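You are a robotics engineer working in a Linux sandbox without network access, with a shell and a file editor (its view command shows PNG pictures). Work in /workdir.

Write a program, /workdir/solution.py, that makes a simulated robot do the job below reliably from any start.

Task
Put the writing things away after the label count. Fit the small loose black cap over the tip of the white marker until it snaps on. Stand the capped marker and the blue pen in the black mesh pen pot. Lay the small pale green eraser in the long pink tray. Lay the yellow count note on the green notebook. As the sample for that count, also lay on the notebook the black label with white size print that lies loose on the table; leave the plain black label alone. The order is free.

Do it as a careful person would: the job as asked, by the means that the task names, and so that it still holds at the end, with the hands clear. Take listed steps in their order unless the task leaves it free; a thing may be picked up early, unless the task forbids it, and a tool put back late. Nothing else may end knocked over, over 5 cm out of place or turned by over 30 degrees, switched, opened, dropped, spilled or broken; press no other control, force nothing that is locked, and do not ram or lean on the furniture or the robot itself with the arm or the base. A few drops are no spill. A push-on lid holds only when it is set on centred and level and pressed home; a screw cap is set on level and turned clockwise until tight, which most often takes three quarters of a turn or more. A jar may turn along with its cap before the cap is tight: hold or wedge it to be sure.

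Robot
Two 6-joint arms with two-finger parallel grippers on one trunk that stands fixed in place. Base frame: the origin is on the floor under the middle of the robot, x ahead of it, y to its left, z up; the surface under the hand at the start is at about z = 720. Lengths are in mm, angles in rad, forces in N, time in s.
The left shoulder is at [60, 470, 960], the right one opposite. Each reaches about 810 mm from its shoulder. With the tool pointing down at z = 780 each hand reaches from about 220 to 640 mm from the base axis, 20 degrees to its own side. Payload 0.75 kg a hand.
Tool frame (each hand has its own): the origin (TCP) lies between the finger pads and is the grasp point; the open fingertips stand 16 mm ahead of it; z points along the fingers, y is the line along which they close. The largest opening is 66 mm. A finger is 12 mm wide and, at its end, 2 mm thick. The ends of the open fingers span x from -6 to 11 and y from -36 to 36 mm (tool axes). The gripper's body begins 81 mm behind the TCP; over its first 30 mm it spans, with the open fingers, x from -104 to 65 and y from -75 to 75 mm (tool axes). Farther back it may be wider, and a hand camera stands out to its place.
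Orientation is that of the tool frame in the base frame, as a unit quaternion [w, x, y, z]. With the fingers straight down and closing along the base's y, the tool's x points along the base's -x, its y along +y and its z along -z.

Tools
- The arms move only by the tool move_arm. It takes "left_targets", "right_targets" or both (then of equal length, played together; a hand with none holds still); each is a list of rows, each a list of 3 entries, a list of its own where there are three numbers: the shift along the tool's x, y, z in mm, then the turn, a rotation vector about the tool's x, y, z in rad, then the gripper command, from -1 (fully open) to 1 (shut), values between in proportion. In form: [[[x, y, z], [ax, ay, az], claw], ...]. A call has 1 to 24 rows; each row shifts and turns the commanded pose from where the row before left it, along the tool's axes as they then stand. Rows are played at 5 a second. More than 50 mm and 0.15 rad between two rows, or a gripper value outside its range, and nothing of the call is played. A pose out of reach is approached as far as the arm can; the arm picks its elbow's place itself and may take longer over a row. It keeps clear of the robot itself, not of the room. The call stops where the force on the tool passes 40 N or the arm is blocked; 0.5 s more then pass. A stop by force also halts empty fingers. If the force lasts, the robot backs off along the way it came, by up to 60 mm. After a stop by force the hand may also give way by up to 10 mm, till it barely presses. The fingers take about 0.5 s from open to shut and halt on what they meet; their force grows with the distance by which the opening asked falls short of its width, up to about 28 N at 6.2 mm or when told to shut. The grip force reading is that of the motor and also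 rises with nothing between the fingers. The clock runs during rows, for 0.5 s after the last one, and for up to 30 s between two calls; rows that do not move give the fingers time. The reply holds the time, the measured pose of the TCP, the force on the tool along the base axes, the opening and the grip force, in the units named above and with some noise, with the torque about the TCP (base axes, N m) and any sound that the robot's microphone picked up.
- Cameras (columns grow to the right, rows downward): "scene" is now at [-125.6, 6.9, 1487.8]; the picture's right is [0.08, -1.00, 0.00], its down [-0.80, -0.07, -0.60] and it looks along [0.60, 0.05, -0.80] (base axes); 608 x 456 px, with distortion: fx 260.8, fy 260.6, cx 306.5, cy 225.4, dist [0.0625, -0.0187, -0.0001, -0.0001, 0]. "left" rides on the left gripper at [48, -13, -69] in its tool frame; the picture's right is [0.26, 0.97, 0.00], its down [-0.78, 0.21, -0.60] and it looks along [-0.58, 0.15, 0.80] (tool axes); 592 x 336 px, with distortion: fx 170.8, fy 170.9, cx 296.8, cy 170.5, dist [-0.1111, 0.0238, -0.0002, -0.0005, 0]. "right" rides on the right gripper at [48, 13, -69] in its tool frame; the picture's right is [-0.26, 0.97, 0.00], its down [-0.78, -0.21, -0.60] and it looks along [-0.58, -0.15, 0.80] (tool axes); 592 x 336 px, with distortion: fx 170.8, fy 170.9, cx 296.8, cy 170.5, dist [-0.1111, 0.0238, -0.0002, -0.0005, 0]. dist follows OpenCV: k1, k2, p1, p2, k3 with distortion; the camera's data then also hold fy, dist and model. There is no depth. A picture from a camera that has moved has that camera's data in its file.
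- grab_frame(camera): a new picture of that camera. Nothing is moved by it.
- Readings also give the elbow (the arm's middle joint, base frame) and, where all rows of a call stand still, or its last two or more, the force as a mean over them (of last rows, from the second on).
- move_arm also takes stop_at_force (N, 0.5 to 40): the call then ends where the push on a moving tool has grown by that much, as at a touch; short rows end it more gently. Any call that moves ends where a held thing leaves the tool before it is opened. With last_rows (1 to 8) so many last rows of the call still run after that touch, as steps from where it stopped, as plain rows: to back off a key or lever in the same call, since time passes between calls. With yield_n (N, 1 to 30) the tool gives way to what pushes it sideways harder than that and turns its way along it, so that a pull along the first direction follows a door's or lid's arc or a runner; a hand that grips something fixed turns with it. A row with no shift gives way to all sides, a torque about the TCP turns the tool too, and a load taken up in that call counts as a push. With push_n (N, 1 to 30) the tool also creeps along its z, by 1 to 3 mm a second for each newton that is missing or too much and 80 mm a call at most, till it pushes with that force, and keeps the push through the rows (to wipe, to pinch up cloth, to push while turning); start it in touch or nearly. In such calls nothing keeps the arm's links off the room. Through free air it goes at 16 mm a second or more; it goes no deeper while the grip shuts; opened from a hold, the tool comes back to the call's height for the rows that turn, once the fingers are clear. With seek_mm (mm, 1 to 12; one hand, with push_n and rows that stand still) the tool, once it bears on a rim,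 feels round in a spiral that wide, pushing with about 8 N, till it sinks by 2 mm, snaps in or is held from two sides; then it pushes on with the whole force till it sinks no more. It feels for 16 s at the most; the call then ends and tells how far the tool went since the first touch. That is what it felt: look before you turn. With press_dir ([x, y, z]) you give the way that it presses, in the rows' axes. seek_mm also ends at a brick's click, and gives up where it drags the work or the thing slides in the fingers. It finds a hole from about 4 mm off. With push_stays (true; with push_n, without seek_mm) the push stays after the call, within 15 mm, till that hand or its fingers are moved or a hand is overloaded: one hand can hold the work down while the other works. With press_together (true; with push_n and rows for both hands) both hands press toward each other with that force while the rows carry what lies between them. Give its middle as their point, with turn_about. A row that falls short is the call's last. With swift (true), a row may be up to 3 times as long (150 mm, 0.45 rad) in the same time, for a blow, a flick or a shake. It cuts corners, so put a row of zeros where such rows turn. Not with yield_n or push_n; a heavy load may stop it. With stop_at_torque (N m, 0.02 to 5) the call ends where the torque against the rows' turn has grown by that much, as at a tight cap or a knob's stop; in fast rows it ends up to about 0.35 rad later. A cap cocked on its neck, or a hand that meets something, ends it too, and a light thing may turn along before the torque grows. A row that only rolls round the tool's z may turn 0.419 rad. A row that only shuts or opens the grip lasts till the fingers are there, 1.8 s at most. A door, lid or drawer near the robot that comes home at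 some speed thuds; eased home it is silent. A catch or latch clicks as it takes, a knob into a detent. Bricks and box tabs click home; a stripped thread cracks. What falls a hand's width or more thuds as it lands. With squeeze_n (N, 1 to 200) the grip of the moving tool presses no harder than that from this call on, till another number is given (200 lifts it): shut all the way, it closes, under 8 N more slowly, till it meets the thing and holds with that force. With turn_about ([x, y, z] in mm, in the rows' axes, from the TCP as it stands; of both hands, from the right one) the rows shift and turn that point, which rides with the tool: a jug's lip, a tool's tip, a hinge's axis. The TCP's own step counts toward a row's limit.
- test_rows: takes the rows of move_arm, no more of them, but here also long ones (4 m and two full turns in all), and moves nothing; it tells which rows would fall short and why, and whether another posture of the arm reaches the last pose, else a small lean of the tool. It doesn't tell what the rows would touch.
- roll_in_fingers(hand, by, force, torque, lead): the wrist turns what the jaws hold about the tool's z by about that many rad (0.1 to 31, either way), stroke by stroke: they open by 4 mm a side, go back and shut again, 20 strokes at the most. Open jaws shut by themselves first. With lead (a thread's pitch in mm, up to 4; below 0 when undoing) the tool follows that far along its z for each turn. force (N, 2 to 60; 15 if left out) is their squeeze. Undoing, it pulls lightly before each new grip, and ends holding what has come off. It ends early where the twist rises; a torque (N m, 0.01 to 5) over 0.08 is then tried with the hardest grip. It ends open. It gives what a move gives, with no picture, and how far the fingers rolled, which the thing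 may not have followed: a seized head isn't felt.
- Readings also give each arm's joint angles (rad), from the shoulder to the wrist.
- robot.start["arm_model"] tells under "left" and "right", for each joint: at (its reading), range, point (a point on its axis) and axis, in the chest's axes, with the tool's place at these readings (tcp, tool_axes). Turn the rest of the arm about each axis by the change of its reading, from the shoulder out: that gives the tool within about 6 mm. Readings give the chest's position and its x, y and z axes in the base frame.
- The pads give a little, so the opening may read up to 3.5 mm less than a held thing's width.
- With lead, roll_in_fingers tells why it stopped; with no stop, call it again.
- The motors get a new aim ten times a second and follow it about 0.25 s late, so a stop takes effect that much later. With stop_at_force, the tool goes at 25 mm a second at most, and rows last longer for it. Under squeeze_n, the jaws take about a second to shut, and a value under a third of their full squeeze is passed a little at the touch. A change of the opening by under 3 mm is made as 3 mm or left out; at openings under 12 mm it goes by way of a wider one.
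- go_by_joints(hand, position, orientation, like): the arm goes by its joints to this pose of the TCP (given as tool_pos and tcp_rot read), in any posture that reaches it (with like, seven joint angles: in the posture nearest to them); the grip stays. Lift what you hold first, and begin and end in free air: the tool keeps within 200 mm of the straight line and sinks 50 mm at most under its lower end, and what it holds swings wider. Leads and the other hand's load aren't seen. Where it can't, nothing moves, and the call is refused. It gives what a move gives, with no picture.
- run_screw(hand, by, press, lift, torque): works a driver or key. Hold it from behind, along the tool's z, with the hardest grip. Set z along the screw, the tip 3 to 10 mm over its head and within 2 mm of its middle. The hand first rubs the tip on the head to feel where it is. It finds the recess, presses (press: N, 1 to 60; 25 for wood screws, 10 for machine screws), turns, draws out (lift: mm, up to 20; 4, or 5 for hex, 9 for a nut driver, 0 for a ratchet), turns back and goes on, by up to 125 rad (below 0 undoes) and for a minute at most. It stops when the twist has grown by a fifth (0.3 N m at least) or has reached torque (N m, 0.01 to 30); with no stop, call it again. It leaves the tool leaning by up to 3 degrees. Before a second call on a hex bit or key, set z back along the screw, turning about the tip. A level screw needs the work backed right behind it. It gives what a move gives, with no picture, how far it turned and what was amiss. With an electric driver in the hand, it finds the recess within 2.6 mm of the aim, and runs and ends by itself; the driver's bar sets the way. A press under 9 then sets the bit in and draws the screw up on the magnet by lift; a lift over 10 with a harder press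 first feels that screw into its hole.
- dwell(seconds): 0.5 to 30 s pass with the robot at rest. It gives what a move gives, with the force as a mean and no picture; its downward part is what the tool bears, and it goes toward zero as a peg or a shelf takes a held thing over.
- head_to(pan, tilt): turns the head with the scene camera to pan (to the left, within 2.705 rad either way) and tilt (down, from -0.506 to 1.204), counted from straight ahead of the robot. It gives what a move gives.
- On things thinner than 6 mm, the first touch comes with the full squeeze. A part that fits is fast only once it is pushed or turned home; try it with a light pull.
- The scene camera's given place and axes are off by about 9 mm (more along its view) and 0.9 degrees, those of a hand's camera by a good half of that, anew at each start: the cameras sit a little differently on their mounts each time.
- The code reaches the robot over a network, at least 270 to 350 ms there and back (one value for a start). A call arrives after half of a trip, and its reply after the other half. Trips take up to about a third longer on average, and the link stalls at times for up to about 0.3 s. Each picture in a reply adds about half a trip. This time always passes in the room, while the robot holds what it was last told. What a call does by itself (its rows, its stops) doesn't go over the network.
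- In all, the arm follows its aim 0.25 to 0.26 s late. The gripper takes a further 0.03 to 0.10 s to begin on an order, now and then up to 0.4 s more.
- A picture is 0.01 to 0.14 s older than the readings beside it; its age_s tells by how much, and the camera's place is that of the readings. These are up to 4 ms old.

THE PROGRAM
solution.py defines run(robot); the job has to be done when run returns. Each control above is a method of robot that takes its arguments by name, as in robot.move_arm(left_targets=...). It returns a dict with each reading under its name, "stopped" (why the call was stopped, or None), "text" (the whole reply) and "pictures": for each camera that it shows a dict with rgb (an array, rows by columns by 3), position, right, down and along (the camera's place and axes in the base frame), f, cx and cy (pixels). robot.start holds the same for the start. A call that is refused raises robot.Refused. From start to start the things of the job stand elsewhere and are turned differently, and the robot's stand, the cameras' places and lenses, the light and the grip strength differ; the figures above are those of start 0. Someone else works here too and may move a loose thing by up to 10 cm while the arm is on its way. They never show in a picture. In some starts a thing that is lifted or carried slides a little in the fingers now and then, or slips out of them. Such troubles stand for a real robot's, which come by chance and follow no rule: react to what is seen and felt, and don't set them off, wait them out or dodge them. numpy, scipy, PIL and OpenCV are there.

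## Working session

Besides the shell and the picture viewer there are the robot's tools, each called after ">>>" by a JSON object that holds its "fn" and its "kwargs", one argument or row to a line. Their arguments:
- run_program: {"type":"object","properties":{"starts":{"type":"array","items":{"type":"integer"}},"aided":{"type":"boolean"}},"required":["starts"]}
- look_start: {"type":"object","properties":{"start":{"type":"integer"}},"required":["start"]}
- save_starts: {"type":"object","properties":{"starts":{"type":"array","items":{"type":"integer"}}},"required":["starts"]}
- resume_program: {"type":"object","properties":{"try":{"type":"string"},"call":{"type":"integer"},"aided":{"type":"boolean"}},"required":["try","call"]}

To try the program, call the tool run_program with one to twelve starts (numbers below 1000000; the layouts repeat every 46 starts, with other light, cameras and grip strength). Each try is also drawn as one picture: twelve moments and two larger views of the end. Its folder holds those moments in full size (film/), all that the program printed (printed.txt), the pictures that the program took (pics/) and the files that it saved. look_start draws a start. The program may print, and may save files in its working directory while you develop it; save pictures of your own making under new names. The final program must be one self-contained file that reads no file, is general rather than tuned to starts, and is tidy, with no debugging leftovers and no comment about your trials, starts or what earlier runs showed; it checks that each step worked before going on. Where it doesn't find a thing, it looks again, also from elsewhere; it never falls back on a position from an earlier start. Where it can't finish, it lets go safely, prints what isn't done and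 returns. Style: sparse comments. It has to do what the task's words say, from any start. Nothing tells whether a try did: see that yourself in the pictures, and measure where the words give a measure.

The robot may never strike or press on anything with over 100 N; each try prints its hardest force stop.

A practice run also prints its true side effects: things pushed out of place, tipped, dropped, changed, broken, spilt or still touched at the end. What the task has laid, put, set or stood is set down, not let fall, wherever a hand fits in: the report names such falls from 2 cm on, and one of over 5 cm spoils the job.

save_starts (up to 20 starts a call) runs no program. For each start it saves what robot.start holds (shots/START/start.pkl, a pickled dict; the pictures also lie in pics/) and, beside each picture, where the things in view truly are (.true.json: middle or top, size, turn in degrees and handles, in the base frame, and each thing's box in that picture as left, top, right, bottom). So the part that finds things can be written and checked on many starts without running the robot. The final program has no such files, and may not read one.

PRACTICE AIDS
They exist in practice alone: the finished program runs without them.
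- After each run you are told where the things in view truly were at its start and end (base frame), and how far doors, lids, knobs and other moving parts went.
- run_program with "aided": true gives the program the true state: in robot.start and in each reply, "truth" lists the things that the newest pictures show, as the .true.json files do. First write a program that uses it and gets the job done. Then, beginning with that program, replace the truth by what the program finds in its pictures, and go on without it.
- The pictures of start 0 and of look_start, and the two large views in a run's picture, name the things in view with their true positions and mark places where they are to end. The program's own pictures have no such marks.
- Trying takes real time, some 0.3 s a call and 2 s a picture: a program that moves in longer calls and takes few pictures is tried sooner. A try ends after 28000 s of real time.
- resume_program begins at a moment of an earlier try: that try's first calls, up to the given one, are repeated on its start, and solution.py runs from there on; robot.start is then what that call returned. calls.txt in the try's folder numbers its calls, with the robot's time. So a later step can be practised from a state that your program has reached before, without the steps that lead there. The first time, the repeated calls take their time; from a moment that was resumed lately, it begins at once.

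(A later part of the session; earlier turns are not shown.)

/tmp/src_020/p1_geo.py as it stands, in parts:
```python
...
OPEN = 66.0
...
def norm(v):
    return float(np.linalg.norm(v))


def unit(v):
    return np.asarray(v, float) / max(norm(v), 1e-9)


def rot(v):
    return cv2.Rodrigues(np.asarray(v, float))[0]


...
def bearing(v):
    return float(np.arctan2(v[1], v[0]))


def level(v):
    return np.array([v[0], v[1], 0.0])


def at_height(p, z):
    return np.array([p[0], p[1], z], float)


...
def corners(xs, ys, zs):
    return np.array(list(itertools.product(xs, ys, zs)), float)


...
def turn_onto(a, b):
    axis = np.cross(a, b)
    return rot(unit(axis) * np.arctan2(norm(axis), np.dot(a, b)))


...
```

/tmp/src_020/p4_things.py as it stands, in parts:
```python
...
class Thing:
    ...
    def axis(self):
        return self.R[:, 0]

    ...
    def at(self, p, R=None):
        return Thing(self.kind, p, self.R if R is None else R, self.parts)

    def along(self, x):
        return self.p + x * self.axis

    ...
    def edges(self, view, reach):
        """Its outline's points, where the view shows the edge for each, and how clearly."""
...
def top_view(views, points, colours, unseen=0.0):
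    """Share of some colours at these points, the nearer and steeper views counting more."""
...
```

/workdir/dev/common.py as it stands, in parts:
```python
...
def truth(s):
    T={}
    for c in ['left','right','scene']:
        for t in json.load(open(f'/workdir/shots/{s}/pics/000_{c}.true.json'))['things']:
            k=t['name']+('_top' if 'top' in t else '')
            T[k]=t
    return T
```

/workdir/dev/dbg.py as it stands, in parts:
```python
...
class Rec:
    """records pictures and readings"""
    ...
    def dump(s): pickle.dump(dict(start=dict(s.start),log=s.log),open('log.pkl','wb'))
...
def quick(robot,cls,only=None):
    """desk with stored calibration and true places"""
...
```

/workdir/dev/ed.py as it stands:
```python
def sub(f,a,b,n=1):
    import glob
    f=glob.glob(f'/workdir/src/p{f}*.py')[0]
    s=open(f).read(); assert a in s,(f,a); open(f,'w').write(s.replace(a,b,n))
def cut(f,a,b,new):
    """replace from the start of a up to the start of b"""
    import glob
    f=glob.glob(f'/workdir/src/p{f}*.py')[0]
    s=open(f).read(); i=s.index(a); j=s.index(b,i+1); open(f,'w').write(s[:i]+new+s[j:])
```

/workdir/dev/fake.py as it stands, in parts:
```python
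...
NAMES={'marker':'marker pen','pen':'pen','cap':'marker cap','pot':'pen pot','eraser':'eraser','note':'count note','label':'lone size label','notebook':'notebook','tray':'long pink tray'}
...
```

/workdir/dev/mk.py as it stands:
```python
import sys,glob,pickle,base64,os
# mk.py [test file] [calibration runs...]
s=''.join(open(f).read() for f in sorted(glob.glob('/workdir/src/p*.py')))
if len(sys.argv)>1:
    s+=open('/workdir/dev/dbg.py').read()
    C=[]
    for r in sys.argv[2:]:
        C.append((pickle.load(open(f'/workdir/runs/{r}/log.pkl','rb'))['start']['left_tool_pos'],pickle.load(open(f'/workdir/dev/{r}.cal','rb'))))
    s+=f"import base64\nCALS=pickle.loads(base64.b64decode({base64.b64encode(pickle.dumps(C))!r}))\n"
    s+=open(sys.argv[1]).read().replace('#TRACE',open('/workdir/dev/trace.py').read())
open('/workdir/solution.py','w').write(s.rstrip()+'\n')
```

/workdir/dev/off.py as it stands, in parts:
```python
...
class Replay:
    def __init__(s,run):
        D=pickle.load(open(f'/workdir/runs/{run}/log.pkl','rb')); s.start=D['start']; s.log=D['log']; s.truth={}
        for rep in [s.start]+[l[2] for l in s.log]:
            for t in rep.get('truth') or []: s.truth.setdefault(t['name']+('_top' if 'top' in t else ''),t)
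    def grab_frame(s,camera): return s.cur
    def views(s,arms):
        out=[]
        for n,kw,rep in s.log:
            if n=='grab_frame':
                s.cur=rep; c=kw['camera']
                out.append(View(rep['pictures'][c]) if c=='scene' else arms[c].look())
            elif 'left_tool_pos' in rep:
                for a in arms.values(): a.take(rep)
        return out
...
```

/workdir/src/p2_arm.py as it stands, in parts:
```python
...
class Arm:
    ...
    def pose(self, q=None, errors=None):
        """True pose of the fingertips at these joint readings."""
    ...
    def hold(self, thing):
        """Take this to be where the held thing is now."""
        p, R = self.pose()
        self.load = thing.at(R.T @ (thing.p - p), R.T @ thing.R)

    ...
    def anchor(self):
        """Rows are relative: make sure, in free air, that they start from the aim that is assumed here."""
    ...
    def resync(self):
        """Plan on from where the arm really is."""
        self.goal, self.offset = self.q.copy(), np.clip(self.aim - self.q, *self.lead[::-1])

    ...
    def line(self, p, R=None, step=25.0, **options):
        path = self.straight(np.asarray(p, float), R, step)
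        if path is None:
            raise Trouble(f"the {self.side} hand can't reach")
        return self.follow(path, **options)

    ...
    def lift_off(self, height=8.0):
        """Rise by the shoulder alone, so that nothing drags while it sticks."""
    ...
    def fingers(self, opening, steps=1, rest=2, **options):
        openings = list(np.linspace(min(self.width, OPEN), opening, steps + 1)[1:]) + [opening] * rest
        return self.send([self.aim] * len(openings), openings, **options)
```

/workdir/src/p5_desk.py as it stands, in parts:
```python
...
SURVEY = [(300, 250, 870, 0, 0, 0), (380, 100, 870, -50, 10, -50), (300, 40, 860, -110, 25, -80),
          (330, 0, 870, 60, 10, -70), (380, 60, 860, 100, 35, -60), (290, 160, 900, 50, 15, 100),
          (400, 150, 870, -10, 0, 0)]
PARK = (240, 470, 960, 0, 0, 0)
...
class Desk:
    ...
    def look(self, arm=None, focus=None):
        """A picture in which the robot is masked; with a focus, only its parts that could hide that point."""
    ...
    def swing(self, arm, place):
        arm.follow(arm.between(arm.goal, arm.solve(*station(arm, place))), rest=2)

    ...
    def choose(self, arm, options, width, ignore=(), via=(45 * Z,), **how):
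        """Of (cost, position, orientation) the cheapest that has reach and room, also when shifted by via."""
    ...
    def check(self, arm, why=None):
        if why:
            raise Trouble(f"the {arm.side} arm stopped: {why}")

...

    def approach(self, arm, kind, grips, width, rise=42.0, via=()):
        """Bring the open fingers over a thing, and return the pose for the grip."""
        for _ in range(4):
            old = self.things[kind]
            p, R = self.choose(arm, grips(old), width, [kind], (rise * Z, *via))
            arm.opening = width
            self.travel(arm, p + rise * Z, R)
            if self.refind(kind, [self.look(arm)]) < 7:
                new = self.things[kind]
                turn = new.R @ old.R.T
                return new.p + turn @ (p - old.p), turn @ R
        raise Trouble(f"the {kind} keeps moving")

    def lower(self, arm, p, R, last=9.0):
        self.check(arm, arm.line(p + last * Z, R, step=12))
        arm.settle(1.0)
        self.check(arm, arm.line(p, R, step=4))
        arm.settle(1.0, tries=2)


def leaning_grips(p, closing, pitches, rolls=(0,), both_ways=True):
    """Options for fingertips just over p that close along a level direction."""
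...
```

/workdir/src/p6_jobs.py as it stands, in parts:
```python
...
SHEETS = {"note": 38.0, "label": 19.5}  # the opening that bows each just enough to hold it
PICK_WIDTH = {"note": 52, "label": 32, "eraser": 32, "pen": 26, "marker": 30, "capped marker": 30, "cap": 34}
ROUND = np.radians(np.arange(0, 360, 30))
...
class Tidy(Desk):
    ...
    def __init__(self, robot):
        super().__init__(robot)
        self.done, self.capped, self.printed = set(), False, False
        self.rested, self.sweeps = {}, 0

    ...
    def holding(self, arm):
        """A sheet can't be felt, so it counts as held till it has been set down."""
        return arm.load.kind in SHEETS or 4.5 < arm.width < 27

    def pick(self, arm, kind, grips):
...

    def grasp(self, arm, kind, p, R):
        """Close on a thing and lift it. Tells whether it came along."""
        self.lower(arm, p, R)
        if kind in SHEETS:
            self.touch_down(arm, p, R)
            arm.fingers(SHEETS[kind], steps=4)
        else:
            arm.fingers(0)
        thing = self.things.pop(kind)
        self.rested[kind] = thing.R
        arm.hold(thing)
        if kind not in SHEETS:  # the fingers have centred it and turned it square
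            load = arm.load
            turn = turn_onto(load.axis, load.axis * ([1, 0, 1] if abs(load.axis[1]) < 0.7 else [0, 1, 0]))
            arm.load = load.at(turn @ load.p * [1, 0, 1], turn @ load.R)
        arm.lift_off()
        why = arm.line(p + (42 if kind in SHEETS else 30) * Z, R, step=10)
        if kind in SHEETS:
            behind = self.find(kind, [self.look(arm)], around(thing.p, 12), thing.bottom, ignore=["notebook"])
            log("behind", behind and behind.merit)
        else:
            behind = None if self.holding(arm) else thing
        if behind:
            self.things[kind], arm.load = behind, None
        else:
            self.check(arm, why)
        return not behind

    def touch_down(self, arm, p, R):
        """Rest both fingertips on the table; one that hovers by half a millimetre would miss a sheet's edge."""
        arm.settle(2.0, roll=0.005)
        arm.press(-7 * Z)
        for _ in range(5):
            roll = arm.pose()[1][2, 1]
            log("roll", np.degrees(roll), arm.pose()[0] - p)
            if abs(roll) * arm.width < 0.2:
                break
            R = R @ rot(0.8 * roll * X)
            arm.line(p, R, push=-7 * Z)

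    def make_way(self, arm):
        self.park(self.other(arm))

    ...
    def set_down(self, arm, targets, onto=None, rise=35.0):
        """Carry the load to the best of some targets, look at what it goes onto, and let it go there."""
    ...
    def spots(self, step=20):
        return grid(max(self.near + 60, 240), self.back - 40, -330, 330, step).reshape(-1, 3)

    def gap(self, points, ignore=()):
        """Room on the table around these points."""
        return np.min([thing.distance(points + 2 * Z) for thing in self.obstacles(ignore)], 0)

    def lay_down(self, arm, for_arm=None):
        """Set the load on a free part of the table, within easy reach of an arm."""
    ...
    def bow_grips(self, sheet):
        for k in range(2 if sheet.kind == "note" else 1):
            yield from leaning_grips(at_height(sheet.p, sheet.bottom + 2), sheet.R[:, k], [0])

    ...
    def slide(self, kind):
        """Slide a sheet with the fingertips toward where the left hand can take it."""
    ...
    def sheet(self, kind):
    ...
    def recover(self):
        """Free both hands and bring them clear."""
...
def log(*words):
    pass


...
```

View /workdir/dev/v/a.png

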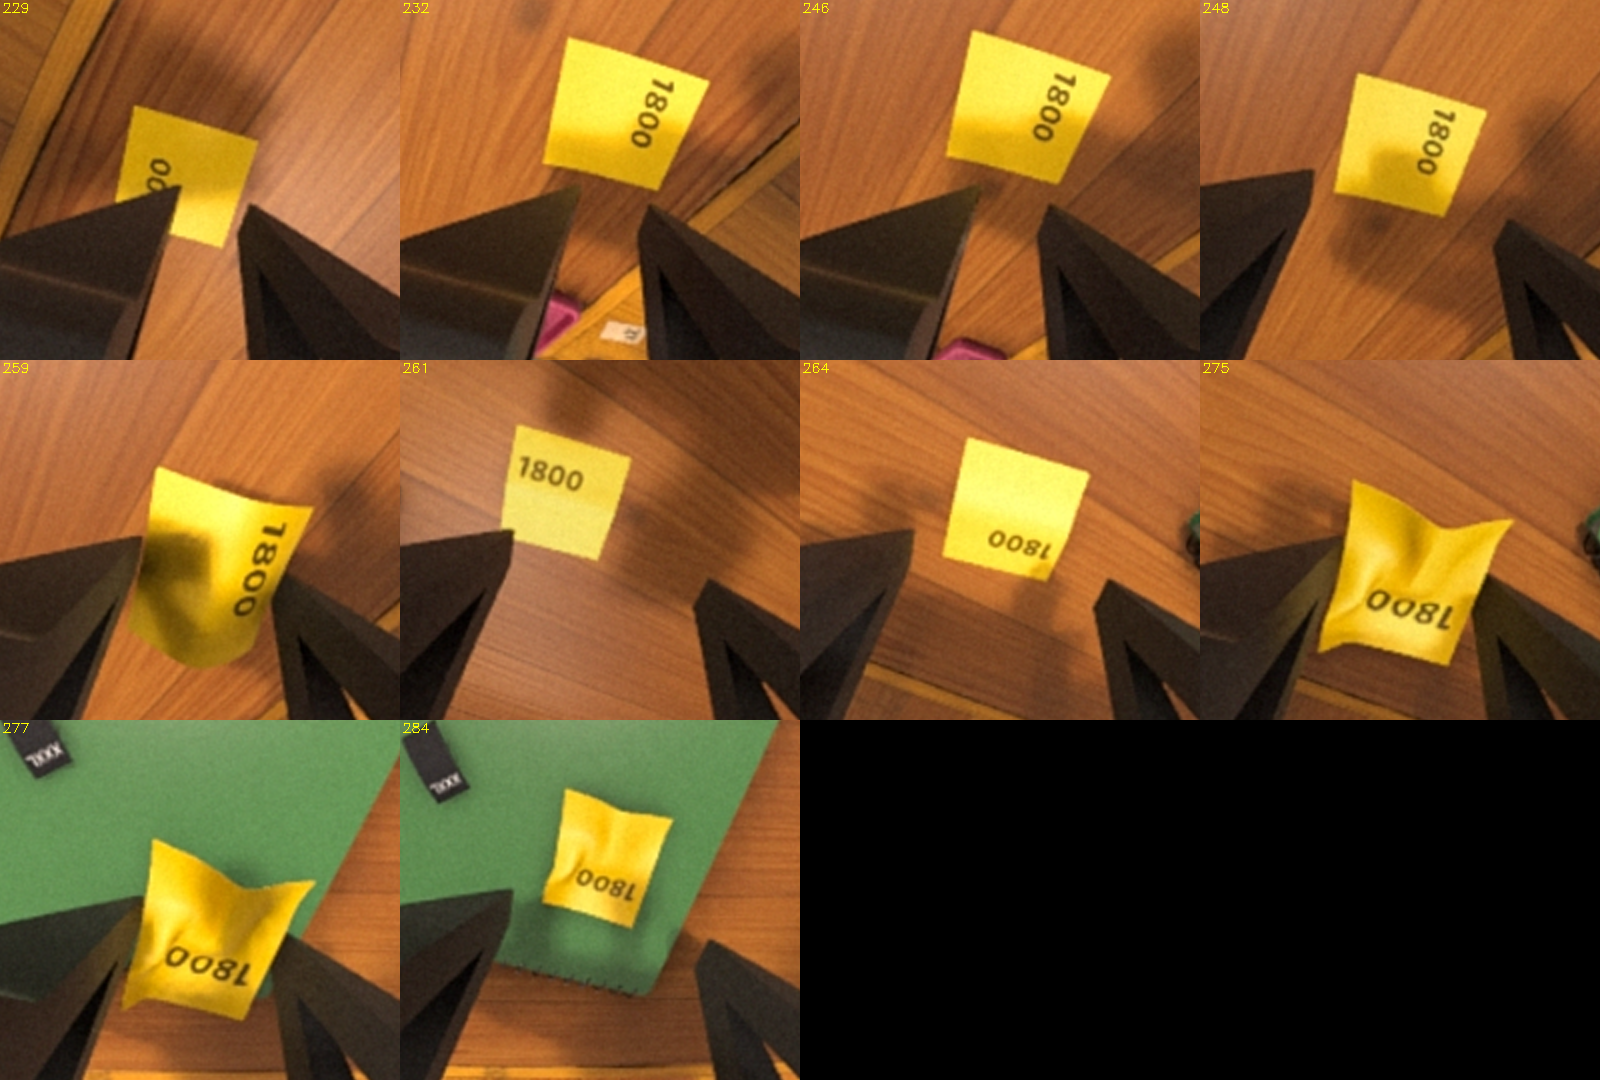

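```bash
cd /workdir; cat > /tmp/e5.py <<'EOF'
import sys; sys.path.insert(0,'/workdir/dev')
from ed import *
cut(6,"    def grasp(self","    def touch_down",'''    def grasp(self, arm, kind, p, R):
        """Close on a thing and lift it. Tells whether it came along."""
        self.lower(arm, p, R)
        if kind in SHEETS:
            self.touch_down(arm, p, R)
            self.bowed[kind] = R[:, 1]
            if arm.fingers(SHEETS[kind], steps=3):
                arm.fingers(SHEETS[kind])
        else:
            arm.fingers(0)
        thing = self.things.pop(kind)
        self.rested[kind] = thing.R
        arm.hold(thing)
        if kind not in SHEETS:  # the fingers have centred it and turned it square
            load = arm.load
            turn = turn_onto(load.axis, load.axis * ([1, 0, 1] if abs(load.axis[1]) < 0.7 else [0, 1, 0]))
            arm.load = load.at(turn @ load.p * [1, 0, 1], turn @ load.R)
        arm.lift_off()
        why = arm.line(p + (55 if kind in SHEETS else 30) * Z, R, step=10)
        if self.between_fingers(arm) if kind in SHEETS else self.holding(arm):
            self.check(arm, why)
            return True
        self.check(arm, arm.line(p + 5 * Z, R, step=10))
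        self.things[kind], arm.load = thing, None
        arm.fingers(PICK_WIDTH[kind], steps=3)
        arm.resync()
        arm.line(p + 30 * Z, R)
        return False

    def between_fingers(self, arm):
        p, R = arm.pose()
        view = arm.look()
        view.clear[:] = 1
        zone = p + corners((-8, -4, 0, 4), (-3, 0, 3), (0, -3, -6))[None] @ R.T
        share = top_view([view], zone, [arm.load.colour]).mean()
        log("share", share)
        return share > 0.2

''')
sub(6,"self.rested, self.sweeps = {}, 0","self.rested, self.bowed, self.sweeps = {}, {}, 0")
cut(6,"        for k in range(2 if sheet.kind","    def approach",'''        """Grips on two opposite edges. Bowed one way and then the other, paper would crumple."""
        ways = sheet.R.T[:2 if sheet.kind == "note" else 1]
        if sheet.kind in self.bowed:
            ways = [max(ways, key=lambda way: abs(way @ self.bowed[sheet.kind]))]
        for way in ways:
            yield from leaning_grips(at_height(sheet.p, sheet.bottom + 2), way, [0])

''')
EOF
python3 /tmp/e5.py; cat > dev/t.py <<'EOF'
#TRACE
def face(t):
    c=np.array(t['own_corners']); return int(np.sign(np.cross(c[1]-c[0],c[2]-c[1])[2]))
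def trials(d,r,kind,widths,rng):
    a=d.left; name=NAMES[kind]
    for w in widths:
        SHEETS[kind]=w
        try:
            for _ in range(4):
                try: d.choose(a,d.bow_grips(d.things[kind]),PICK_WIDTH[kind],[kind],alone=True); break
                except Blocked: d.slide(kind)
            d.make_way(a); pose=d.approach(a,kind,d.bow_grips,PICK_WIDTH[kind]); t0=r.truth[name]
            c=np.array(t0['own_corners']); way=int(abs(unit(c[2]-c[1])@pose[1][:,1])>.7)
            got=d.grasp(a,kind,*pose)
            t=r.truth[name]; p,R=a.pose(); log('LIFT',kind,w,a.width,'way',way,'before',c[:,2],t0['top_z'],((np.array(t['own_corners'])+d.G-p)@R).round().astype(int).tolist(),face(t),'hump',t['top_z']-np.array(t['own_corners'])[:,2].min())
            ok=t['centre'][2]>735
            def targets():
                for p in d.spots():
                    if d.gap(p,[kind])>50 and norm(level(p-a.shoulder))<540 and p[0]>280:
                        for turn in ROUND: yield 20*rng.random()+0.03*abs(norm(p-a.pose()[0])-160),a.load.at(p+1.3*Z,rot(turn*Z)@d.rested[kind])
            if got:
                d.set_down(a,targets); d.bowed[kind]=a.pose()[1][:,1]
            v=d.look(a); t=r.truth[name]; e=norm((t['centre']+d.G-d.things[kind].p)[:2])
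            log('RESULT',kind,w,'got',got,'lifted',ok,'err',e,'face',face(t),'open',t['lies_open'],'top',t['top_z'],np.array(t['own_corners'])[:,2])
            c=np.array(t['own_corners']); k=int(np.argmax([norm(c[i]-c[i-1]) for i in range(4)]))
            d.things[kind]=d.things[kind].at(at_height(c.mean(0)+d.G,720.3),rot(bearing(c[k]-c[k-1])*Z))
        except Trouble as e:
            log('FAIL',e); d.recover(); return
def run(robot):
    ROB[0]=r=Rec(robot); d=quick(r,Tidy); d.printed=True; rng=np.random.default_rng(1)
    try:
        for a in d.arms: a.anchor(); a.opening=OPEN; d.swing(a,PARK)
        a=d.left
        for place in SURVEY[:3]+[PARK]: d.swing(a,place)
        trials(d,r,'label',(23,23,22,22,21,21),rng)
        m=d.left if norm(d.things['marker'].p-d.left.shoulder)<600 else d.right
        d.pick(m,'marker',d.cross_grips); d.lay_down(m,d.right)
        trials(d,r,'note',(42.5,42.5,41.5,41.5,40.5,40.5),rng)
    finally: r.dump()
EOF
python3 dev/mk.py dev/t.py 005_start{0,1,4,9,11,16}
```

```text
(no output)
```

>>> {"fn": "run_program", "kwargs": {
  "starts": [0,9,1],
  "aided": true
}}

```text
start 0: the program ran to its end; ended at 604 s after 328 calls; force stops 0; side effects: none; picture: runs/022_start0/film.png
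truly, at the start (base frame, mm): marker pen middle [464.0, -51.0, 727.0], turned -90.0 degrees; pen pot top [447.0, -298.0, 724.0], turned 97.0 degrees; pen middle [323.0, 41.0, 725.0], turned -172.0 degrees; eraser middle [372.0, -435.0, 723.0], turned 3.0 degrees; pen tray top [531.0, -348.0, 724.0], turned 89.0 degrees; count note middle [500.0, -40.0, 720.0], its own corners [[471.0, -27.0, 721.0], [486.0, -68.0, 720.0], [529.0, -53.0, 721.0], [515.0, -12.0, 721.0]], 100% lying open; notebook middle [412.0, 297.0, 726.0], turned 27.0 degrees; lone size label middle [460.0, -150.0, 721.0], its own corners [[446.0, -148.0, 721.0], [451.0, -161.0, 721.0], [474.0, -152.0, 721.0], [469.0, -139.0, 721.0]], 100% lying open; pen pot middle [447.0, -298.0, 769.0], turned 97.0 degrees; marker cap middle [339.0, -180.0, 736.0], turned -90.0 degrees; long pink tray middle [531.0, -348.0, 725.0], turned 89.0 degrees; xxxl size label middle [592.0, 82.0, 728.0], its own corners [[598.0, 94.0, 730.0], [586.0, 93.0, 725.0], [585.0, 70.0, 726.0], [598.0, 70.0, 733.0]], 100% lying open; tape tag middle [583.0, -140.0, 721.0], turned -72.0 degrees; square number 8 tub middle [650.0, 106.0, 756.0], turned -90.0 degrees; filled mailing bag middle [620.0, -513.0, 765.0]
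truly, at the end (base frame, mm): marker pen middle [389.0, -108.0, 727.0], turned -90.0 degrees; pen pot top [447.0, -298.0, 724.0], turned 97.0 degrees; pen middle [323.0, 41.0, 725.0], turned -172.0 degrees; eraser middle [372.0, -435.0, 723.0], turned 3.0 degrees; count note middle [289.0, 228.0, 721.0], its own corners [[265.0, 208.0, 722.0], [308.0, 203.0, 722.0], [313.0, 248.0, 720.0], [270.0, 253.0, 720.0]], 100% lying open; notebook middle [412.0, 297.0, 726.0], turned 27.0 degrees; lone size label middle [307.0, 131.0, 721.0], its own corners [[301.0, 142.0, 722.0], [296.0, 129.0, 722.0], [315.0, 123.0, 721.0], [318.0, 135.0, 721.0]], 100% lying open; xxxl size label middle [605.0, 136.0, 730.0], its own corners [[609.0, 122.0, 731.0], [618.0, 132.0, 733.0], [602.0, 149.0, 728.0], [592.0, 139.0, 728.0]], 100% lying open; xxxl size label middle [592.0, 82.0, 728.0], its own corners [[598.0, 94.0, 730.0], [586.0, 93.0, 725.0], [585.0, 70.0, 726.0], [598.0, 70.0, 733.0]], 100% lying open; pen pot middle [447.0, -298.0, 769.0], turned 97.0 degrees; xxxl size label middle [635.0, 136.0, 731.0], its own corners [[621.0, 137.0, 731.0], [629.0, 149.0, 732.0], [649.0, 135.0, 731.0], [641.0, 124.0, 730.0]], 100% lying open; xxxl size label middle [619.0, 57.0, 730.0], its own corners [[630.0, 66.0, 730.0], [632.0, 53.0, 730.0], [609.0, 48.0, 729.0], [606.0, 62.0, 731.0]], 100% lying open; square number 8 tub middle [650.0, 106.0, 756.0], turned -90.0 degrees; xxxl size label middle [658.0, 121.0, 730.0], its own corners [[652.0, 133.0, 730.0], [645.0, 122.0, 727.0], [665.0, 109.0, 731.0], [672.0, 121.0, 732.0]], 100% lying open; marker cap middle [339.0, -180.0, 736.0], turned -90.0 degrees; long pink tray middle [531.0, -348.0, 725.0], turned 89.0 degrees

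start 9: the program ran to its end; ended at 517 s after 295 calls; force stops 0; side effects: none; picture: runs/022_start9/film.png
truly, at the start (base frame, mm): marker pen middle [414.0, 49.0, 727.0], turned -90.0 degrees; pen pot top [340.0, -219.0, 724.0], turned 81.0 degrees; pen middle [371.0, 0.0, 725.0], turned 166.0 degrees; eraser middle [291.0, -114.0, 723.0], turned -132.0 degrees; pen tray top [475.0, -235.0, 724.0], turned -90.0 degrees; count note middle [450.0, 60.0, 720.0], its own corners [[421.0, 73.0, 721.0], [436.0, 32.0, 720.0], [479.0, 47.0, 721.0], [465.0, 88.0, 721.0]], 100% lying open; notebook middle [289.0, 330.0, 726.0], turned -113.0 degrees; lone size label middle [410.0, -50.0, 721.0], its own corners [[396.0, -48.0, 721.0], [401.0, -61.0, 721.0], [424.0, -52.0, 721.0], [419.0, -39.0, 721.0]], 100% lying open; pen pot middle [340.0, -219.0, 769.0], turned 81.0 degrees; marker cap middle [289.0, -80.0, 736.0], turned -90.0 degrees; xxxl size label middle [542.0, 182.0, 728.0], its own corners [[548.0, 194.0, 730.0], [536.0, 193.0, 725.0], [535.0, 170.0, 726.0], [548.0, 170.0, 733.0]], 100% lying open; xxxl size label middle [555.0, 236.0, 730.0], its own corners [[559.0, 222.0, 731.0], [568.0, 232.0, 733.0], [552.0, 249.0, 728.0], [542.0, 239.0, 728.0]], 100% lying open; xxxl size label middle [569.0, 157.0, 730.0], its own corners [[580.0, 166.0, 730.0], [582.0, 153.0, 730.0], [559.0, 148.0, 729.0], [556.0, 162.0, 731.0]], 100% lying open; square number 8 tub middle [600.0, 206.0, 756.0], turned -90.0 degrees; xxxl size label middle [581.0, 184.0, 730.0], its own corners [[581.0, 198.0, 729.0], [593.0, 191.0, 728.0], [580.0, 170.0, 731.0], [568.0, 178.0, 732.0]], 100% lying open; xxxl size label middle [585.0, 236.0, 731.0], its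 own corners [[571.0, 237.0, 731.0], [579.0, 249.0, 732.0], [599.0, 235.0, 731.0], [591.0, 224.0, 730.0]], 100% lying open
truly, at the end (base frame, mm): marker pen middle [304.0, -30.0, 727.0], turned -121.0 degrees; pen pot top [340.0, -219.0, 724.0], turned 81.0 degrees; pen middle [371.0, 0.0, 725.0], turned 166.0 degrees; eraser middle [291.0, -114.0, 723.0], turned -132.0 degrees; pen tray top [475.0, -235.0, 724.0], turned -90.0 degrees; count note middle [447.0, 155.0, 721.0], its own corners [[430.0, 128.0, 720.0], [419.0, 171.0, 720.0], [464.0, 182.0, 720.0], [475.0, 139.0, 720.0]], 100% lying open; notebook middle [289.0, 330.0, 726.0], turned -113.0 degrees; lone size label middle [424.0, 232.0, 721.0], its own corners [[418.0, 220.0, 721.0], [432.0, 221.0, 721.0], [429.0, 245.0, 721.0], [415.0, 243.0, 721.0]], 100% lying open; xxxl size label middle [542.0, 182.0, 728.0], its own corners [[548.0, 194.0, 730.0], [536.0, 193.0, 725.0], [535.0, 170.0, 726.0], [548.0, 170.0, 733.0]], 100% lying open; xxxl size label middle [548.0, 174.0, 729.0], its own corners [[544.0, 187.0, 727.0], [557.0, 185.0, 731.0], [553.0, 161.0, 731.0], [540.0, 163.0, 728.0]], 100% lying open; xxxl size label middle [556.0, 165.0, 727.0], its own corners [[565.0, 175.0, 728.0], [552.0, 178.0, 726.0], [547.0, 155.0, 726.0], [560.0, 152.0, 727.0]], 100% lying open; xxxl size label middle [550.0, 214.0, 729.0], its own corners [[559.0, 224.0, 730.0], [545.0, 227.0, 729.0], [541.0, 203.0, 728.0], [554.0, 201.0, 730.0]], 100% lying open; xxxl size label middle [557.0, 208.0, 731.0], its own corners [[549.0, 197.0, 732.0], [543.0, 209.0, 732.0], [565.0, 219.0, 730.0], [571.0, 206.0, 730.0]], 100% lying open; xxxl size label middle [569.0, 157.0, 730.0], its own corners [[580.0, 166.0, 730.0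], [582.0, 153.0, 730.0], [559.0, 148.0, 729.0], [556.0, 162.0, 731.0]], 100% lying open; xxxl size label middle [561.0, 207.0, 732.0], its own corners [[548.0, 205.0, 733.0], [557.0, 194.0, 734.0], [575.0, 210.0, 730.0], [565.0, 221.0, 731.0]], 100% lying open; xxxl size label middle [567.0, 194.0, 729.0], its own corners [[574.0, 183.0, 728.0], [580.0, 195.0, 728.0], [559.0, 205.0, 730.0], [553.0, 193.0, 731.0]], 100% lying open

start 1: the program ran to its end; ended at 612 s after 326 calls; force stops 0; side effects: none; picture: runs/022_start1/film.png
truly, at the start (base frame, mm): marker pen middle [414.0, -1.0, 727.0], turned -90.0 degrees; pen middle [254.0, -47.0, 725.0], turned -36.0 degrees; eraser middle [288.0, -375.0, 723.0], turned -33.0 degrees; pen tray top [470.0, -281.0, 724.0], turned 84.0 degrees; count note middle [450.0, 10.0, 720.0], its own corners [[421.0, 23.0, 721.0], [436.0, -18.0, 720.0], [479.0, -3.0, 721.0], [465.0, 38.0, 721.0]], 100% lying open; notebook middle [293.0, 278.0, 726.0], turned -131.0 degrees; lone size label middle [410.0, -100.0, 721.0], its own corners [[396.0, -98.0, 721.0], [401.0, -111.0, 721.0], [424.0, -102.0, 721.0], [419.0, -89.0, 721.0]], 100% lying open; long pink tray middle [470.0, -281.0, 725.0], turned 84.0 degrees; xxxl size label middle [542.0, 132.0, 728.0], its own corners [[548.0, 144.0, 730.0], [536.0, 144.0, 725.0], [535.0, 120.0, 726.0], [548.0, 120.0, 733.0]], 100% lying open; xxxl size label middle [548.0, 124.0, 729.0], its own corners [[544.0, 137.0, 727.0], [557.0, 135.0, 731.0], [553.0, 111.0, 731.0], [540.0, 113.0, 728.0]], 100% lying open; xxxl size label middle [556.0, 115.0, 727.0], its own corners [[565.0, 126.0, 728.0], [552.0, 128.0, 726.0], [547.0, 105.0, 726.0], [560.0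, 102.0, 727.0]], 100% lying open; xxxl size label middle [550.0, 164.0, 729.0], its own corners [[559.0, 174.0, 730.0], [545.0, 177.0, 729.0], [541.0, 153.0, 728.0], [554.0, 151.0, 730.0]], 100% lying open; xxxl size label middle [569.0, 107.0, 730.0], its own corners [[580.0, 117.0, 730.0], [582.0, 103.0, 730.0], [559.0, 98.0, 729.0], [556.0, 112.0, 731.0]], 100% lying open; xxxl size label middle [561.0, 157.0, 732.0], its own corners [[548.0, 155.0, 733.0], [557.0, 144.0, 734.0], [575.0, 160.0, 730.0], [565.0, 171.0, 731.0]], 100% lying open; xxxl size label middle [571.0, 125.0, 730.0], its own corners [[580.0, 136.0, 729.0], [585.0, 123.0, 729.0], [563.0, 115.0, 732.0], [558.0, 128.0, 731.0]], 100% lying open; filled mailing bag middle [570.0, -463.0, 765.0]
truly, at the end (base frame, mm): marker pen middle [359.0, -45.0, 727.0], turned -120.0 degrees; pen pot top [291.0, -198.0, 724.0], turned 174.0 degrees; pen middle [254.0, -47.0, 725.0], turned -36.0 degrees; eraser middle [288.0, -375.0, 723.0], turned -33.0 degrees; pen tray top [470.0, -281.0, 724.0], turned 84.0 degrees; count note middle [436.0, 174.0, 721.0], its own corners [[426.0, 144.0, 721.0], [466.0, 164.0, 721.0], [445.0, 205.0, 720.0], [405.0, 185.0, 720.0]], 100% lying open; notebook middle [293.0, 278.0, 726.0], turned -131.0 degrees; lone size label middle [416.0, 89.0, 722.0], its own corners [[408.0, 82.0, 724.0], [420.0, 78.0, 724.0], [426.0, 95.0, 723.0], [413.0, 100.0, 724.0]], 100% lying open; xxxl size label middle [547.0, 193.0, 727.0], its own corners [[553.0, 206.0, 725.0], [539.0, 204.0, 725.0], [542.0, 180.0, 727.0], [556.0, 182.0, 728.0]], 100% lying open; xxxl size label middle [542.0, 132.0, 728.0], its own corners [[548.0, 144.0, 730.0], [536.0, 144.0, 725.0], [535.0, 120.0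, 726.0], [548.0, 120.0, 733.0]], 100% lying open; xxxl size label middle [555.0, 186.0, 730.0], its own corners [[559.0, 172.0, 731.0], [568.0, 182.0, 733.0], [552.0, 199.0, 728.0], [542.0, 189.0, 728.0]], 100% lying open; xxxl size label middle [564.0, 206.0, 728.0], its own corners [[553.0, 215.0, 727.0], [550.0, 201.0, 728.0], [574.0, 197.0, 729.0], [577.0, 210.0, 728.0]], 100% lying open; xxxl size label middle [575.0, 171.0, 729.0], its own corners [[578.0, 184.0, 730.0], [565.0, 180.0, 731.0], [572.0, 157.0, 728.0], [585.0, 162.0, 727.0]], 100% lying open; xxxl size label middle [576.0, 197.0, 730.0], its own corners [[590.0, 196.0, 730.0], [582.0, 184.0, 729.0], [562.0, 198.0, 731.0], [571.0, 210.0, 732.0]], 100% lying open; xxxl size label middle [585.0, 186.0, 731.0], its own corners [[571.0, 187.0, 731.0], [579.0, 199.0, 732.0], [599.0, 185.0, 731.0], [591.0, 174.0, 730.0]], 100% lying open; xxxl size label middle [581.0, 211.0, 729.0], its own corners [[569.0, 217.0, 729.0], [569.0, 203.0, 730.0], [593.0, 204.0, 729.0], [593.0, 218.0, 727.0]], 100% lying open
```

```bash
cd /workdir; for s in 0 9 1; do grep -h -E 'LIFT|RESULT|share|FAIL' runs/022_start$s/dbg.txt | sed 's/^\[[0-9]*|[0-9]*\]//' | cut -c1-190; echo; done
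```

```text
 share 0.6791059
 LIFT label 23 21.8 way 1 before [721. 721. 721. 721.] 721.0 [[7, -10, -2], [-7, -10, -2], [-7, 9, -2], [7, 9, -2]] 1 hump 0.0
 RESULT label 23 got True lifted True err 4.81 face 1 open 1.0 top 722.0 [722. 722. 721. 722.]
 share 0.5889354
 LIFT label 23 22.8 way 1 before [722. 722. 721. 722.] 722.0 [[7, -9, -2], [-7, -10, -2], [-7, 10, -1], [6, 11, -2]] 1 hump 1.0
 RESULT label 23 got True lifted True err 2.5 face 1 open 1.0 top 722.0 [722. 722. 722. 722.]
 share 0.759435
 LIFT label 22 21.4 way 1 before [722. 722. 722. 722.] 722.0 [[7, -11, -2], [-7, -10, -2], [-8, 9, -2], [6, 8, -2]] 1 hump 0.0
 RESULT label 22 got True lifted True err 1.52 face 1 open 1.0 top 722.0 [722. 722. 722. 722.]
 share 0.0
 LIFT label 22 32.4 way 1 before [722. 722. 722. 722.] 722.0 [[8, -8, 29], [-6, -8, 29], [-6, 13, 30], [7, 13, 30]] 1 hump 1.0
 RESULT label 22 got False lifted False err 3.38 face 1 open 1.0 top 722.0 [722. 722. 721. 721.]
 share 0.58676773
 LIFT label 21 20.9 way 1 before [722. 722. 721. 721.] 722.0 [[10, -10, -3], [-3, -10, -2], [-2, 9, -2], [11, 9, -2]] 1 hump 1.0
 RESULT label 21 got True lifted True err 3.21 face 1 open 1.0 top 722.0 [722. 722. 721. 721.]
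 share 0.7342381
 LIFT label 21 19.4 way 1 before [722. 722. 721. 721.] 722.0 [[-11, 9, -3], [3, 9, -3], [4, -8, -2], [-9, -9, -2]] 1 hump 0.0
 RESULT label 21 got True lifted True err 4.89 face 1 open 1.0 top 722.0 [722. 722. 721. 721.]
 share 1.0
 LIFT note 42.5 42.2 way 0 before [722. 722. 720. 720.] 722.0 [[23, 22, -5], [23, -21, -4], [-23, -20, -4], [-23, 21, -5]] 1 hump 7.0
 RESULT note 42.5 got True lifted True err 3.67 face 1 open 1.0 top 722.0 [722. 722. 720. 720.]
 share 1.0
 LIFT note 42.5 42.2 way 0 before [722. 722. 720. 720.] 722.0 [[23, 21, -4], [24, -21, -3], [-22, -21, -3], [-22, 21, -5]] 1 hump 7.0
 RESULT note 42.5 got True lifted True err 0.29 face 1 open 1.0 top 722.0 [722. 722. 720. 720.]
 share 1.0
 LIFT note 41.5 42.0 way 0 before [722. 722. 720. 720.] 722.0 [[-23, -20, -2], [-23, 21, -2], [23, 20, -3], [23, -20, -3]] 1 hump 7.0
 RESULT note 41.5 got True lifted True err 3.01 face 1 open 1.0 top 722.0 [722. 722. 720. 720.]
 share 1.0
 LIFT note 41.5 40.3 way 0 before [722. 722. 720. 720.] 722.0 [[-23, -20, -2], [-23, 21, -6], [22, 21, -5], [23, -20, -3]] 1 hump 11.0
 RESULT note 41.5 got True lifted True err 2.68 face 1 open 1.0 top 722.0 [722. 722. 720. 720.]
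 share 1.0
 LIFT note 40.5 38.9 way 0 before [722. 722. 720. 720.] 722.0 [[-24, -19, -2], [-23, 20, -1], [22, 19, -2], [22, -20, -3]] 1 hump 10.0
 RESULT note 40.5 got True lifted True err 4.53 face 1 open 1.0 top 722.0 [722. 722. 720. 720.]
 share 1.0
 LIFT note 40.5 40.6 way 0 before [722. 722. 720. 720.] 722.0 [[24, 20, -2], [23, -21, -5], [-22, -21, -6], [-23, 20, -3]] 1 hump 10.0
 RESULT note 40.5 got True lifted True err 1.97 face 1 open 1.0 top 722.0 [722. 722. 720. 720.]

 share 0.80964446
 LIFT label 23 24.1 way 1 before [721. 721. 721. 721.] 721.0 [[5, -10, -1], [-9, -10, -1], [-9, 9, -1], [5, 9, -1]] 1 hump 6.0
 RESULT label 23 got True lifted True err 2.89 face 1 open 1.0 top 721.0 [721. 721. 721. 721.]
 share 0.90487754
 LIFT label 23 22.7 way 1 before [721. 721. 721. 721.] 721.0 [[7, -11, -1], [-7, -11, -1], [-6, 10, 0], [8, 10, -1]] 1 hump 5.0
 RESULT label 23 got True lifted True err 1.31 face 1 open 1.0 top 721.0 [721. 721. 721. 721.]
 share 0.8593778
 LIFT label 22 20.5 way 1 before [721. 721. 721. 721.] 721.0 [[6, -11, 0], [-8, -10, -1], [-8, 8, 0], [6, 8, 0]] 1 hump 7.0
 RESULT label 22 got True lifted True err 3.84 face 1 open 1.0 top 722.0 [721. 721. 721. 721.]
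 share 0.85504353
 LIFT label 22 21.6 way 1 before [721. 721. 721. 721.] 722.0 [[-5, 9, -1], [9, 9, -1], [9, -11, -1], [-5, -11, -1]] 1 hump 5.0
 RESULT label 22 got True lifted True err 2.84 face 1 open 1.0 top 722.0 [721. 721. 721. 721.]
 share 0.85667974
 LIFT label 21 19.4 way 1 before [721. 721. 721. 721.] 722.0 [[-7, 8, 0], [7, 8, 0], [7, -9, -1], [-7, -10, -1]] 1 hump 7.0
 RESULT label 21 got True lifted True err 1.07 face 1 open 1.0 top 722.0 [721. 721. 721. 721.]
 share 0.8697473
 LIFT label 21 20.2 way 1 before [721. 721. 721. 721.] 722.0 [[-8, 9, -1], [6, 8, -1], [6, -10, -1], [-9, -10, -1]] 1 hump 6.0
 RESULT label 21 got True lifted True err 1.58 face 1 open 1.0 top 722.0 [721. 721. 721. 721.]
 share 1.0
 LIFT note 42.5 42.1 way 0 before [722. 722. 720. 720.] 722.0 [[23, 20, -4], [23, -22, -2], [-23, -22, -1], [-22, 20, -2]] 1 hump 7.0
 RESULT note 42.5 got True lifted True err 4.56 face 1 open 1.0 top 722.0 [722. 722. 720. 720.]
 share 1.0
 LIFT note 42.5 42.1 way 0 before [722. 722. 720. 720.] 722.0 [[21, 19, 0], [22, -22, -8], [-24, -22, -11], [-25, 19, 2]] 1 hump 13.0
 RESULT note 42.5 got True lifted True err 37.49 face -1 open 1.0 top 721.0 [720. 720. 720. 720.]
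 share 1.0
 LIFT note 41.5 41.0 way 0 before [720. 720. 720. 720.] 721.0 [[-22, 21, -3], [-23, -20, -8], [22, -20, 0], [24, 21, -2]] -1 hump 13.0
 RESULT note 41.5 got True lifted True err 3.2 face -1 open 1.0 top 721.0 [720. 720. 720. 720.]
 share 1.0
 LIFT note 41.5 41.4 way 0 before [720. 720. 720. 720.] 721.0 [[-22, 20, -2], [-23, -22, -5], [22, -22, 1], [23, 19, -2]] -1 hump 11.0
 RESULT note 41.5 got True lifted True err 8.02 face -1 open 1.0 top 721.0 [720. 720. 720. 720.]
 share 1.0
 LIFT note 40.5 38.9 way 0 before [720. 720. 720. 720.] 721.0 [[25, -20, -6], [21, 20, -2], [-24, 19, -7], [-21, -20, -1]] -1 hump 12.0
 RESULT note 40.5 got True lifted True err 8.36 face -1 open 1.0 top 721.0 [720. 720. 720. 720.]
 share 1.0
 LIFT note 40.5 38.9 way 0 before [720. 720. 720. 720.] 721.0 [[17, -20, -6], [17, 19, -4], [-30, 19, -1], [-28, -21, 1]] -1 hump 16.0
 RESULT note 40.5 got True lifted True err 5.63 face -1 open 1.0 top 721.0 [720. 720. 720. 720.]

 share 0.67639023
 LIFT label 23 22.0 way 1 before [721. 721. 721. 721.] 721.0 [[3, -13, -1], [-11, -12, -1], [-10, 8, -1], [3, 7, -1]] 1 hump 0.0
 RESULT label 23 got True lifted True err 6.41 face 1 open 1.0 top 721.0 [721. 721. 721. 721.]
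 share 0.0
 LIFT label 23 31.7 way 1 before [721. 721. 721. 721.] 721.0 [[-7, 22, 34], [5, 21, 34], [6, 1, 34], [-8, 2, 34]] 1 hump 0.0
 RESULT label 23 got False lifted False err 11.46 face 1 open 1.0 top 721.0 [721. 721. 721. 721.]
 share 0.6583478
 LIFT label 22 22.0 way 1 before [721. 721. 721. 721.] 721.0 [[-4, 12, -2], [8, 11, -2], [9, -8, 0], [-5, -8, -2]] 1 hump 2.0
 RESULT label 22 got True lifted True err 2.88 face 1 open 1.0 top 721.0 [721. 721. 721. 721.]
 share 0.71536493
 LIFT label 22 21.6 way 1 before [721. 721. 721. 721.] 721.0 [[-2, 7, -1], [9, 7, -1], [11, -12, 1], [-3, -12, -2]] 1 hump 3.0
 RESULT label 22 got True lifted True err 0.82 face 1 open 0.97 top 721.0 [721. 721. 721. 721.]
 share 0.0005743821
 LIFT label 21 32.0 way 1 before [721. 721. 721. 721.] 721.0 [[9, -13, 33], [-2, -13, 33], [-4, 6, 32], [11, 7, 32]] 1 hump 0.0
 RESULT label 21 got False lifted False err 5.51 face 1 open 1.0 top 721.0 [721. 721. 721. 721.]
 share 0.061826117
 LIFT label 21 32.0 way 1 before [721. 721. 721. 721.] 721.0 [[-9, 11, 28], [3, 11, 28], [4, -7, 29], [-10, -8, 28]] 1 hump 1.0
 RESULT label 21 got False lifted False err 3.04 face 1 open 1.0 top 724.0 [724. 724. 723. 724.]
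 share 1.0
 LIFT note 42.5 41.0 way 1 before [722. 722. 720. 720.] 722.0 [[22, -23, -8], [-22, -22, -2], [-24, 18, -5], [19, 17, -1]] 1 hump 13.0
 RESULT note 42.5 got True lifted True err 7.8 face 1 open 1.0 top 722.0 [722. 722. 720. 720.]
 share 1.0
 LIFT note 42.5 42.5 way 1 before [722. 722. 720. 720.] 722.0 [[22, -23, -3], [-22, -21, -2], [-20, 20, 0], [24, 20, -6]] 1 hump 13.0
 RESULT note 42.5 got True lifted True err 2.34 face 1 open 1.0 top 722.0 [722. 722. 720. 720.]
 share 1.0
 LIFT note 41.5 41.8 way 1 before [722. 722. 720. 720.] 722.0 [[-22, 18, -9], [22, 17, -5], [19, -24, 0], [-25, -24, -9]] 1 hump 18.0
 RESULT note 41.5 got True lifted True err 9.03 face 1 open 1.0 top 722.0 [722. 722. 720. 720.]
 share 1.0
 LIFT note 41.5 40.3 way 1 before [722. 722. 720. 720.] 722.0 [[25, -21, -3], [-19, -20, -3], [-19, 20, -3], [25, 20, -4]] 1 hump 11.0
 RESULT note 41.5 got True lifted True err 2.92 face 1 open 1.0 top 722.0 [722. 722. 720. 720.]
 share 1.0
 LIFT note 40.5 41.0 way 1 before [722. 722. 720. 720.] 722.0 [[23, -22, -1], [-21, -22, -8], [-20, 20, -7], [23, 19, -1]] 1 hump 16.0
 RESULT note 40.5 got True lifted True err 3.75 face 1 open 1.0 top 722.0 [722. 722. 720. 720.]
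 share 1.0
 LIFT note 40.5 39.6 way 1 before [722. 722. 720. 720.] 722.0 [[21, -23, 0], [-22, -22, -6], [-21, 17, -8], [22, 17, -2]] 1 hump 18.0
 RESULT note 40.5 got True lifted True err 4.16 face 1 open 1.0 top 722.0 [721. 721. 720. 720.]
```

```bash
cd /workdir/dev; cat > /tmp/l.py <<'EOF'
import sys; sys.path.insert(0,'/workdir/dev')
from off import *
ims=[]
for run in ('022_start0','022_start1','022_start9'):
    D=pickle.load(open(f'/workdir/runs/{run}/log.pkl','rb')); n=0
    for i,(name,kw,rep) in enumerate(D['log']):
        if name=='grab_frame' and kw['camera']=='left':
            T={t['name']:t for t in rep['truth']}
            if 'lone size label' not in T: continue
            t=T['lone size label']; b=t['box'] if 'box' in t else None
            if b is None: print(t); break
            c=np.array(t['own_corners'])
            if b[2]-b[0]<20: continue
            n+=1
            if n>8: break
            print(run,i+1,c.tolist(),t['top_z'],[round(norm(c[k]-c[k-1]),1) for k in range(4)])
            im=cv2.getRectSubPix(rep['pictures']['left']['rgb'][...,::-1].copy(),(66,66),((b[0]+b[2])/2,(b[1]+b[3])/2))
            im=cv2.resize(im,None,fx=3,fy=3,interpolation=cv2.INTER_CUBIC); im=np.uint8(255*(im/255.)**0.7); cv2.putText(im,str(i+1),(2,12),0,.45,(0,255,255)); ims.append(im)
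sheet(ims,8)
EOF
python3 /tmp/l.py
```

```text
{'name': 'lone size label', 'centre': [311.0, -13.0, 721.0], 'corners': [[325.0, -16.0, 721.0], [320.0, -3.0, 721.0], [298.0, -11.0, 721.0], [302.0, -24.0, 721.0]], 'top_z': 721.0, 'own_corners': [[298.0, -11.0, 721.0], [302.0, -24.0, 721.0], [325.0, -16.0, 721.0], [320.0, -3.0, 721.0]], 'lies_open': 1.0}
{'name': 'lone size label', 'centre': [283.0, 11.0, 721.0], 'corners': [[297.0, 8.0, 721.0], [292.0, 21.0, 721.0], [269.0, 13.0, 721.0], [274.0, 0.0, 721.0]], 'top_z': 721.0, 'own_corners': [[269.0, 13.0, 721.0], [274.0, 0.0, 721.0], [297.0, 8.0, 721.0], [292.0, 21.0, 721.0]], 'lies_open': 1.0}
{'name': 'lone size label', 'centre': [286.0, -33.0, 721.0], 'corners': [[300.0, -35.0, 721.0], [295.0, -22.0, 721.0], [273.0, -30.0, 721.0], [278.0, -43.0, 721.0]], 'top_z': 721.0, 'own_corners': [[273.0, -30.0, 721.0], [278.0, -43.0, 721.0], [300.0, -35.0, 721.0], [295.0, -22.0, 721.0]], 'lies_open': 1.0}Traceback (most recent call last):
  File "/tmp/l.py", line 19, in <module>
    sheet(ims,8)
    ~~~~~^^^^^^^
  File "/workdir/dev/off.py", line 52, in sheet
    ims=list(ims)+[np.zeros_like(ims[0])]*(-len(ims)%cols)
                                 ~~~^^^
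IndexError: list index out of range
```

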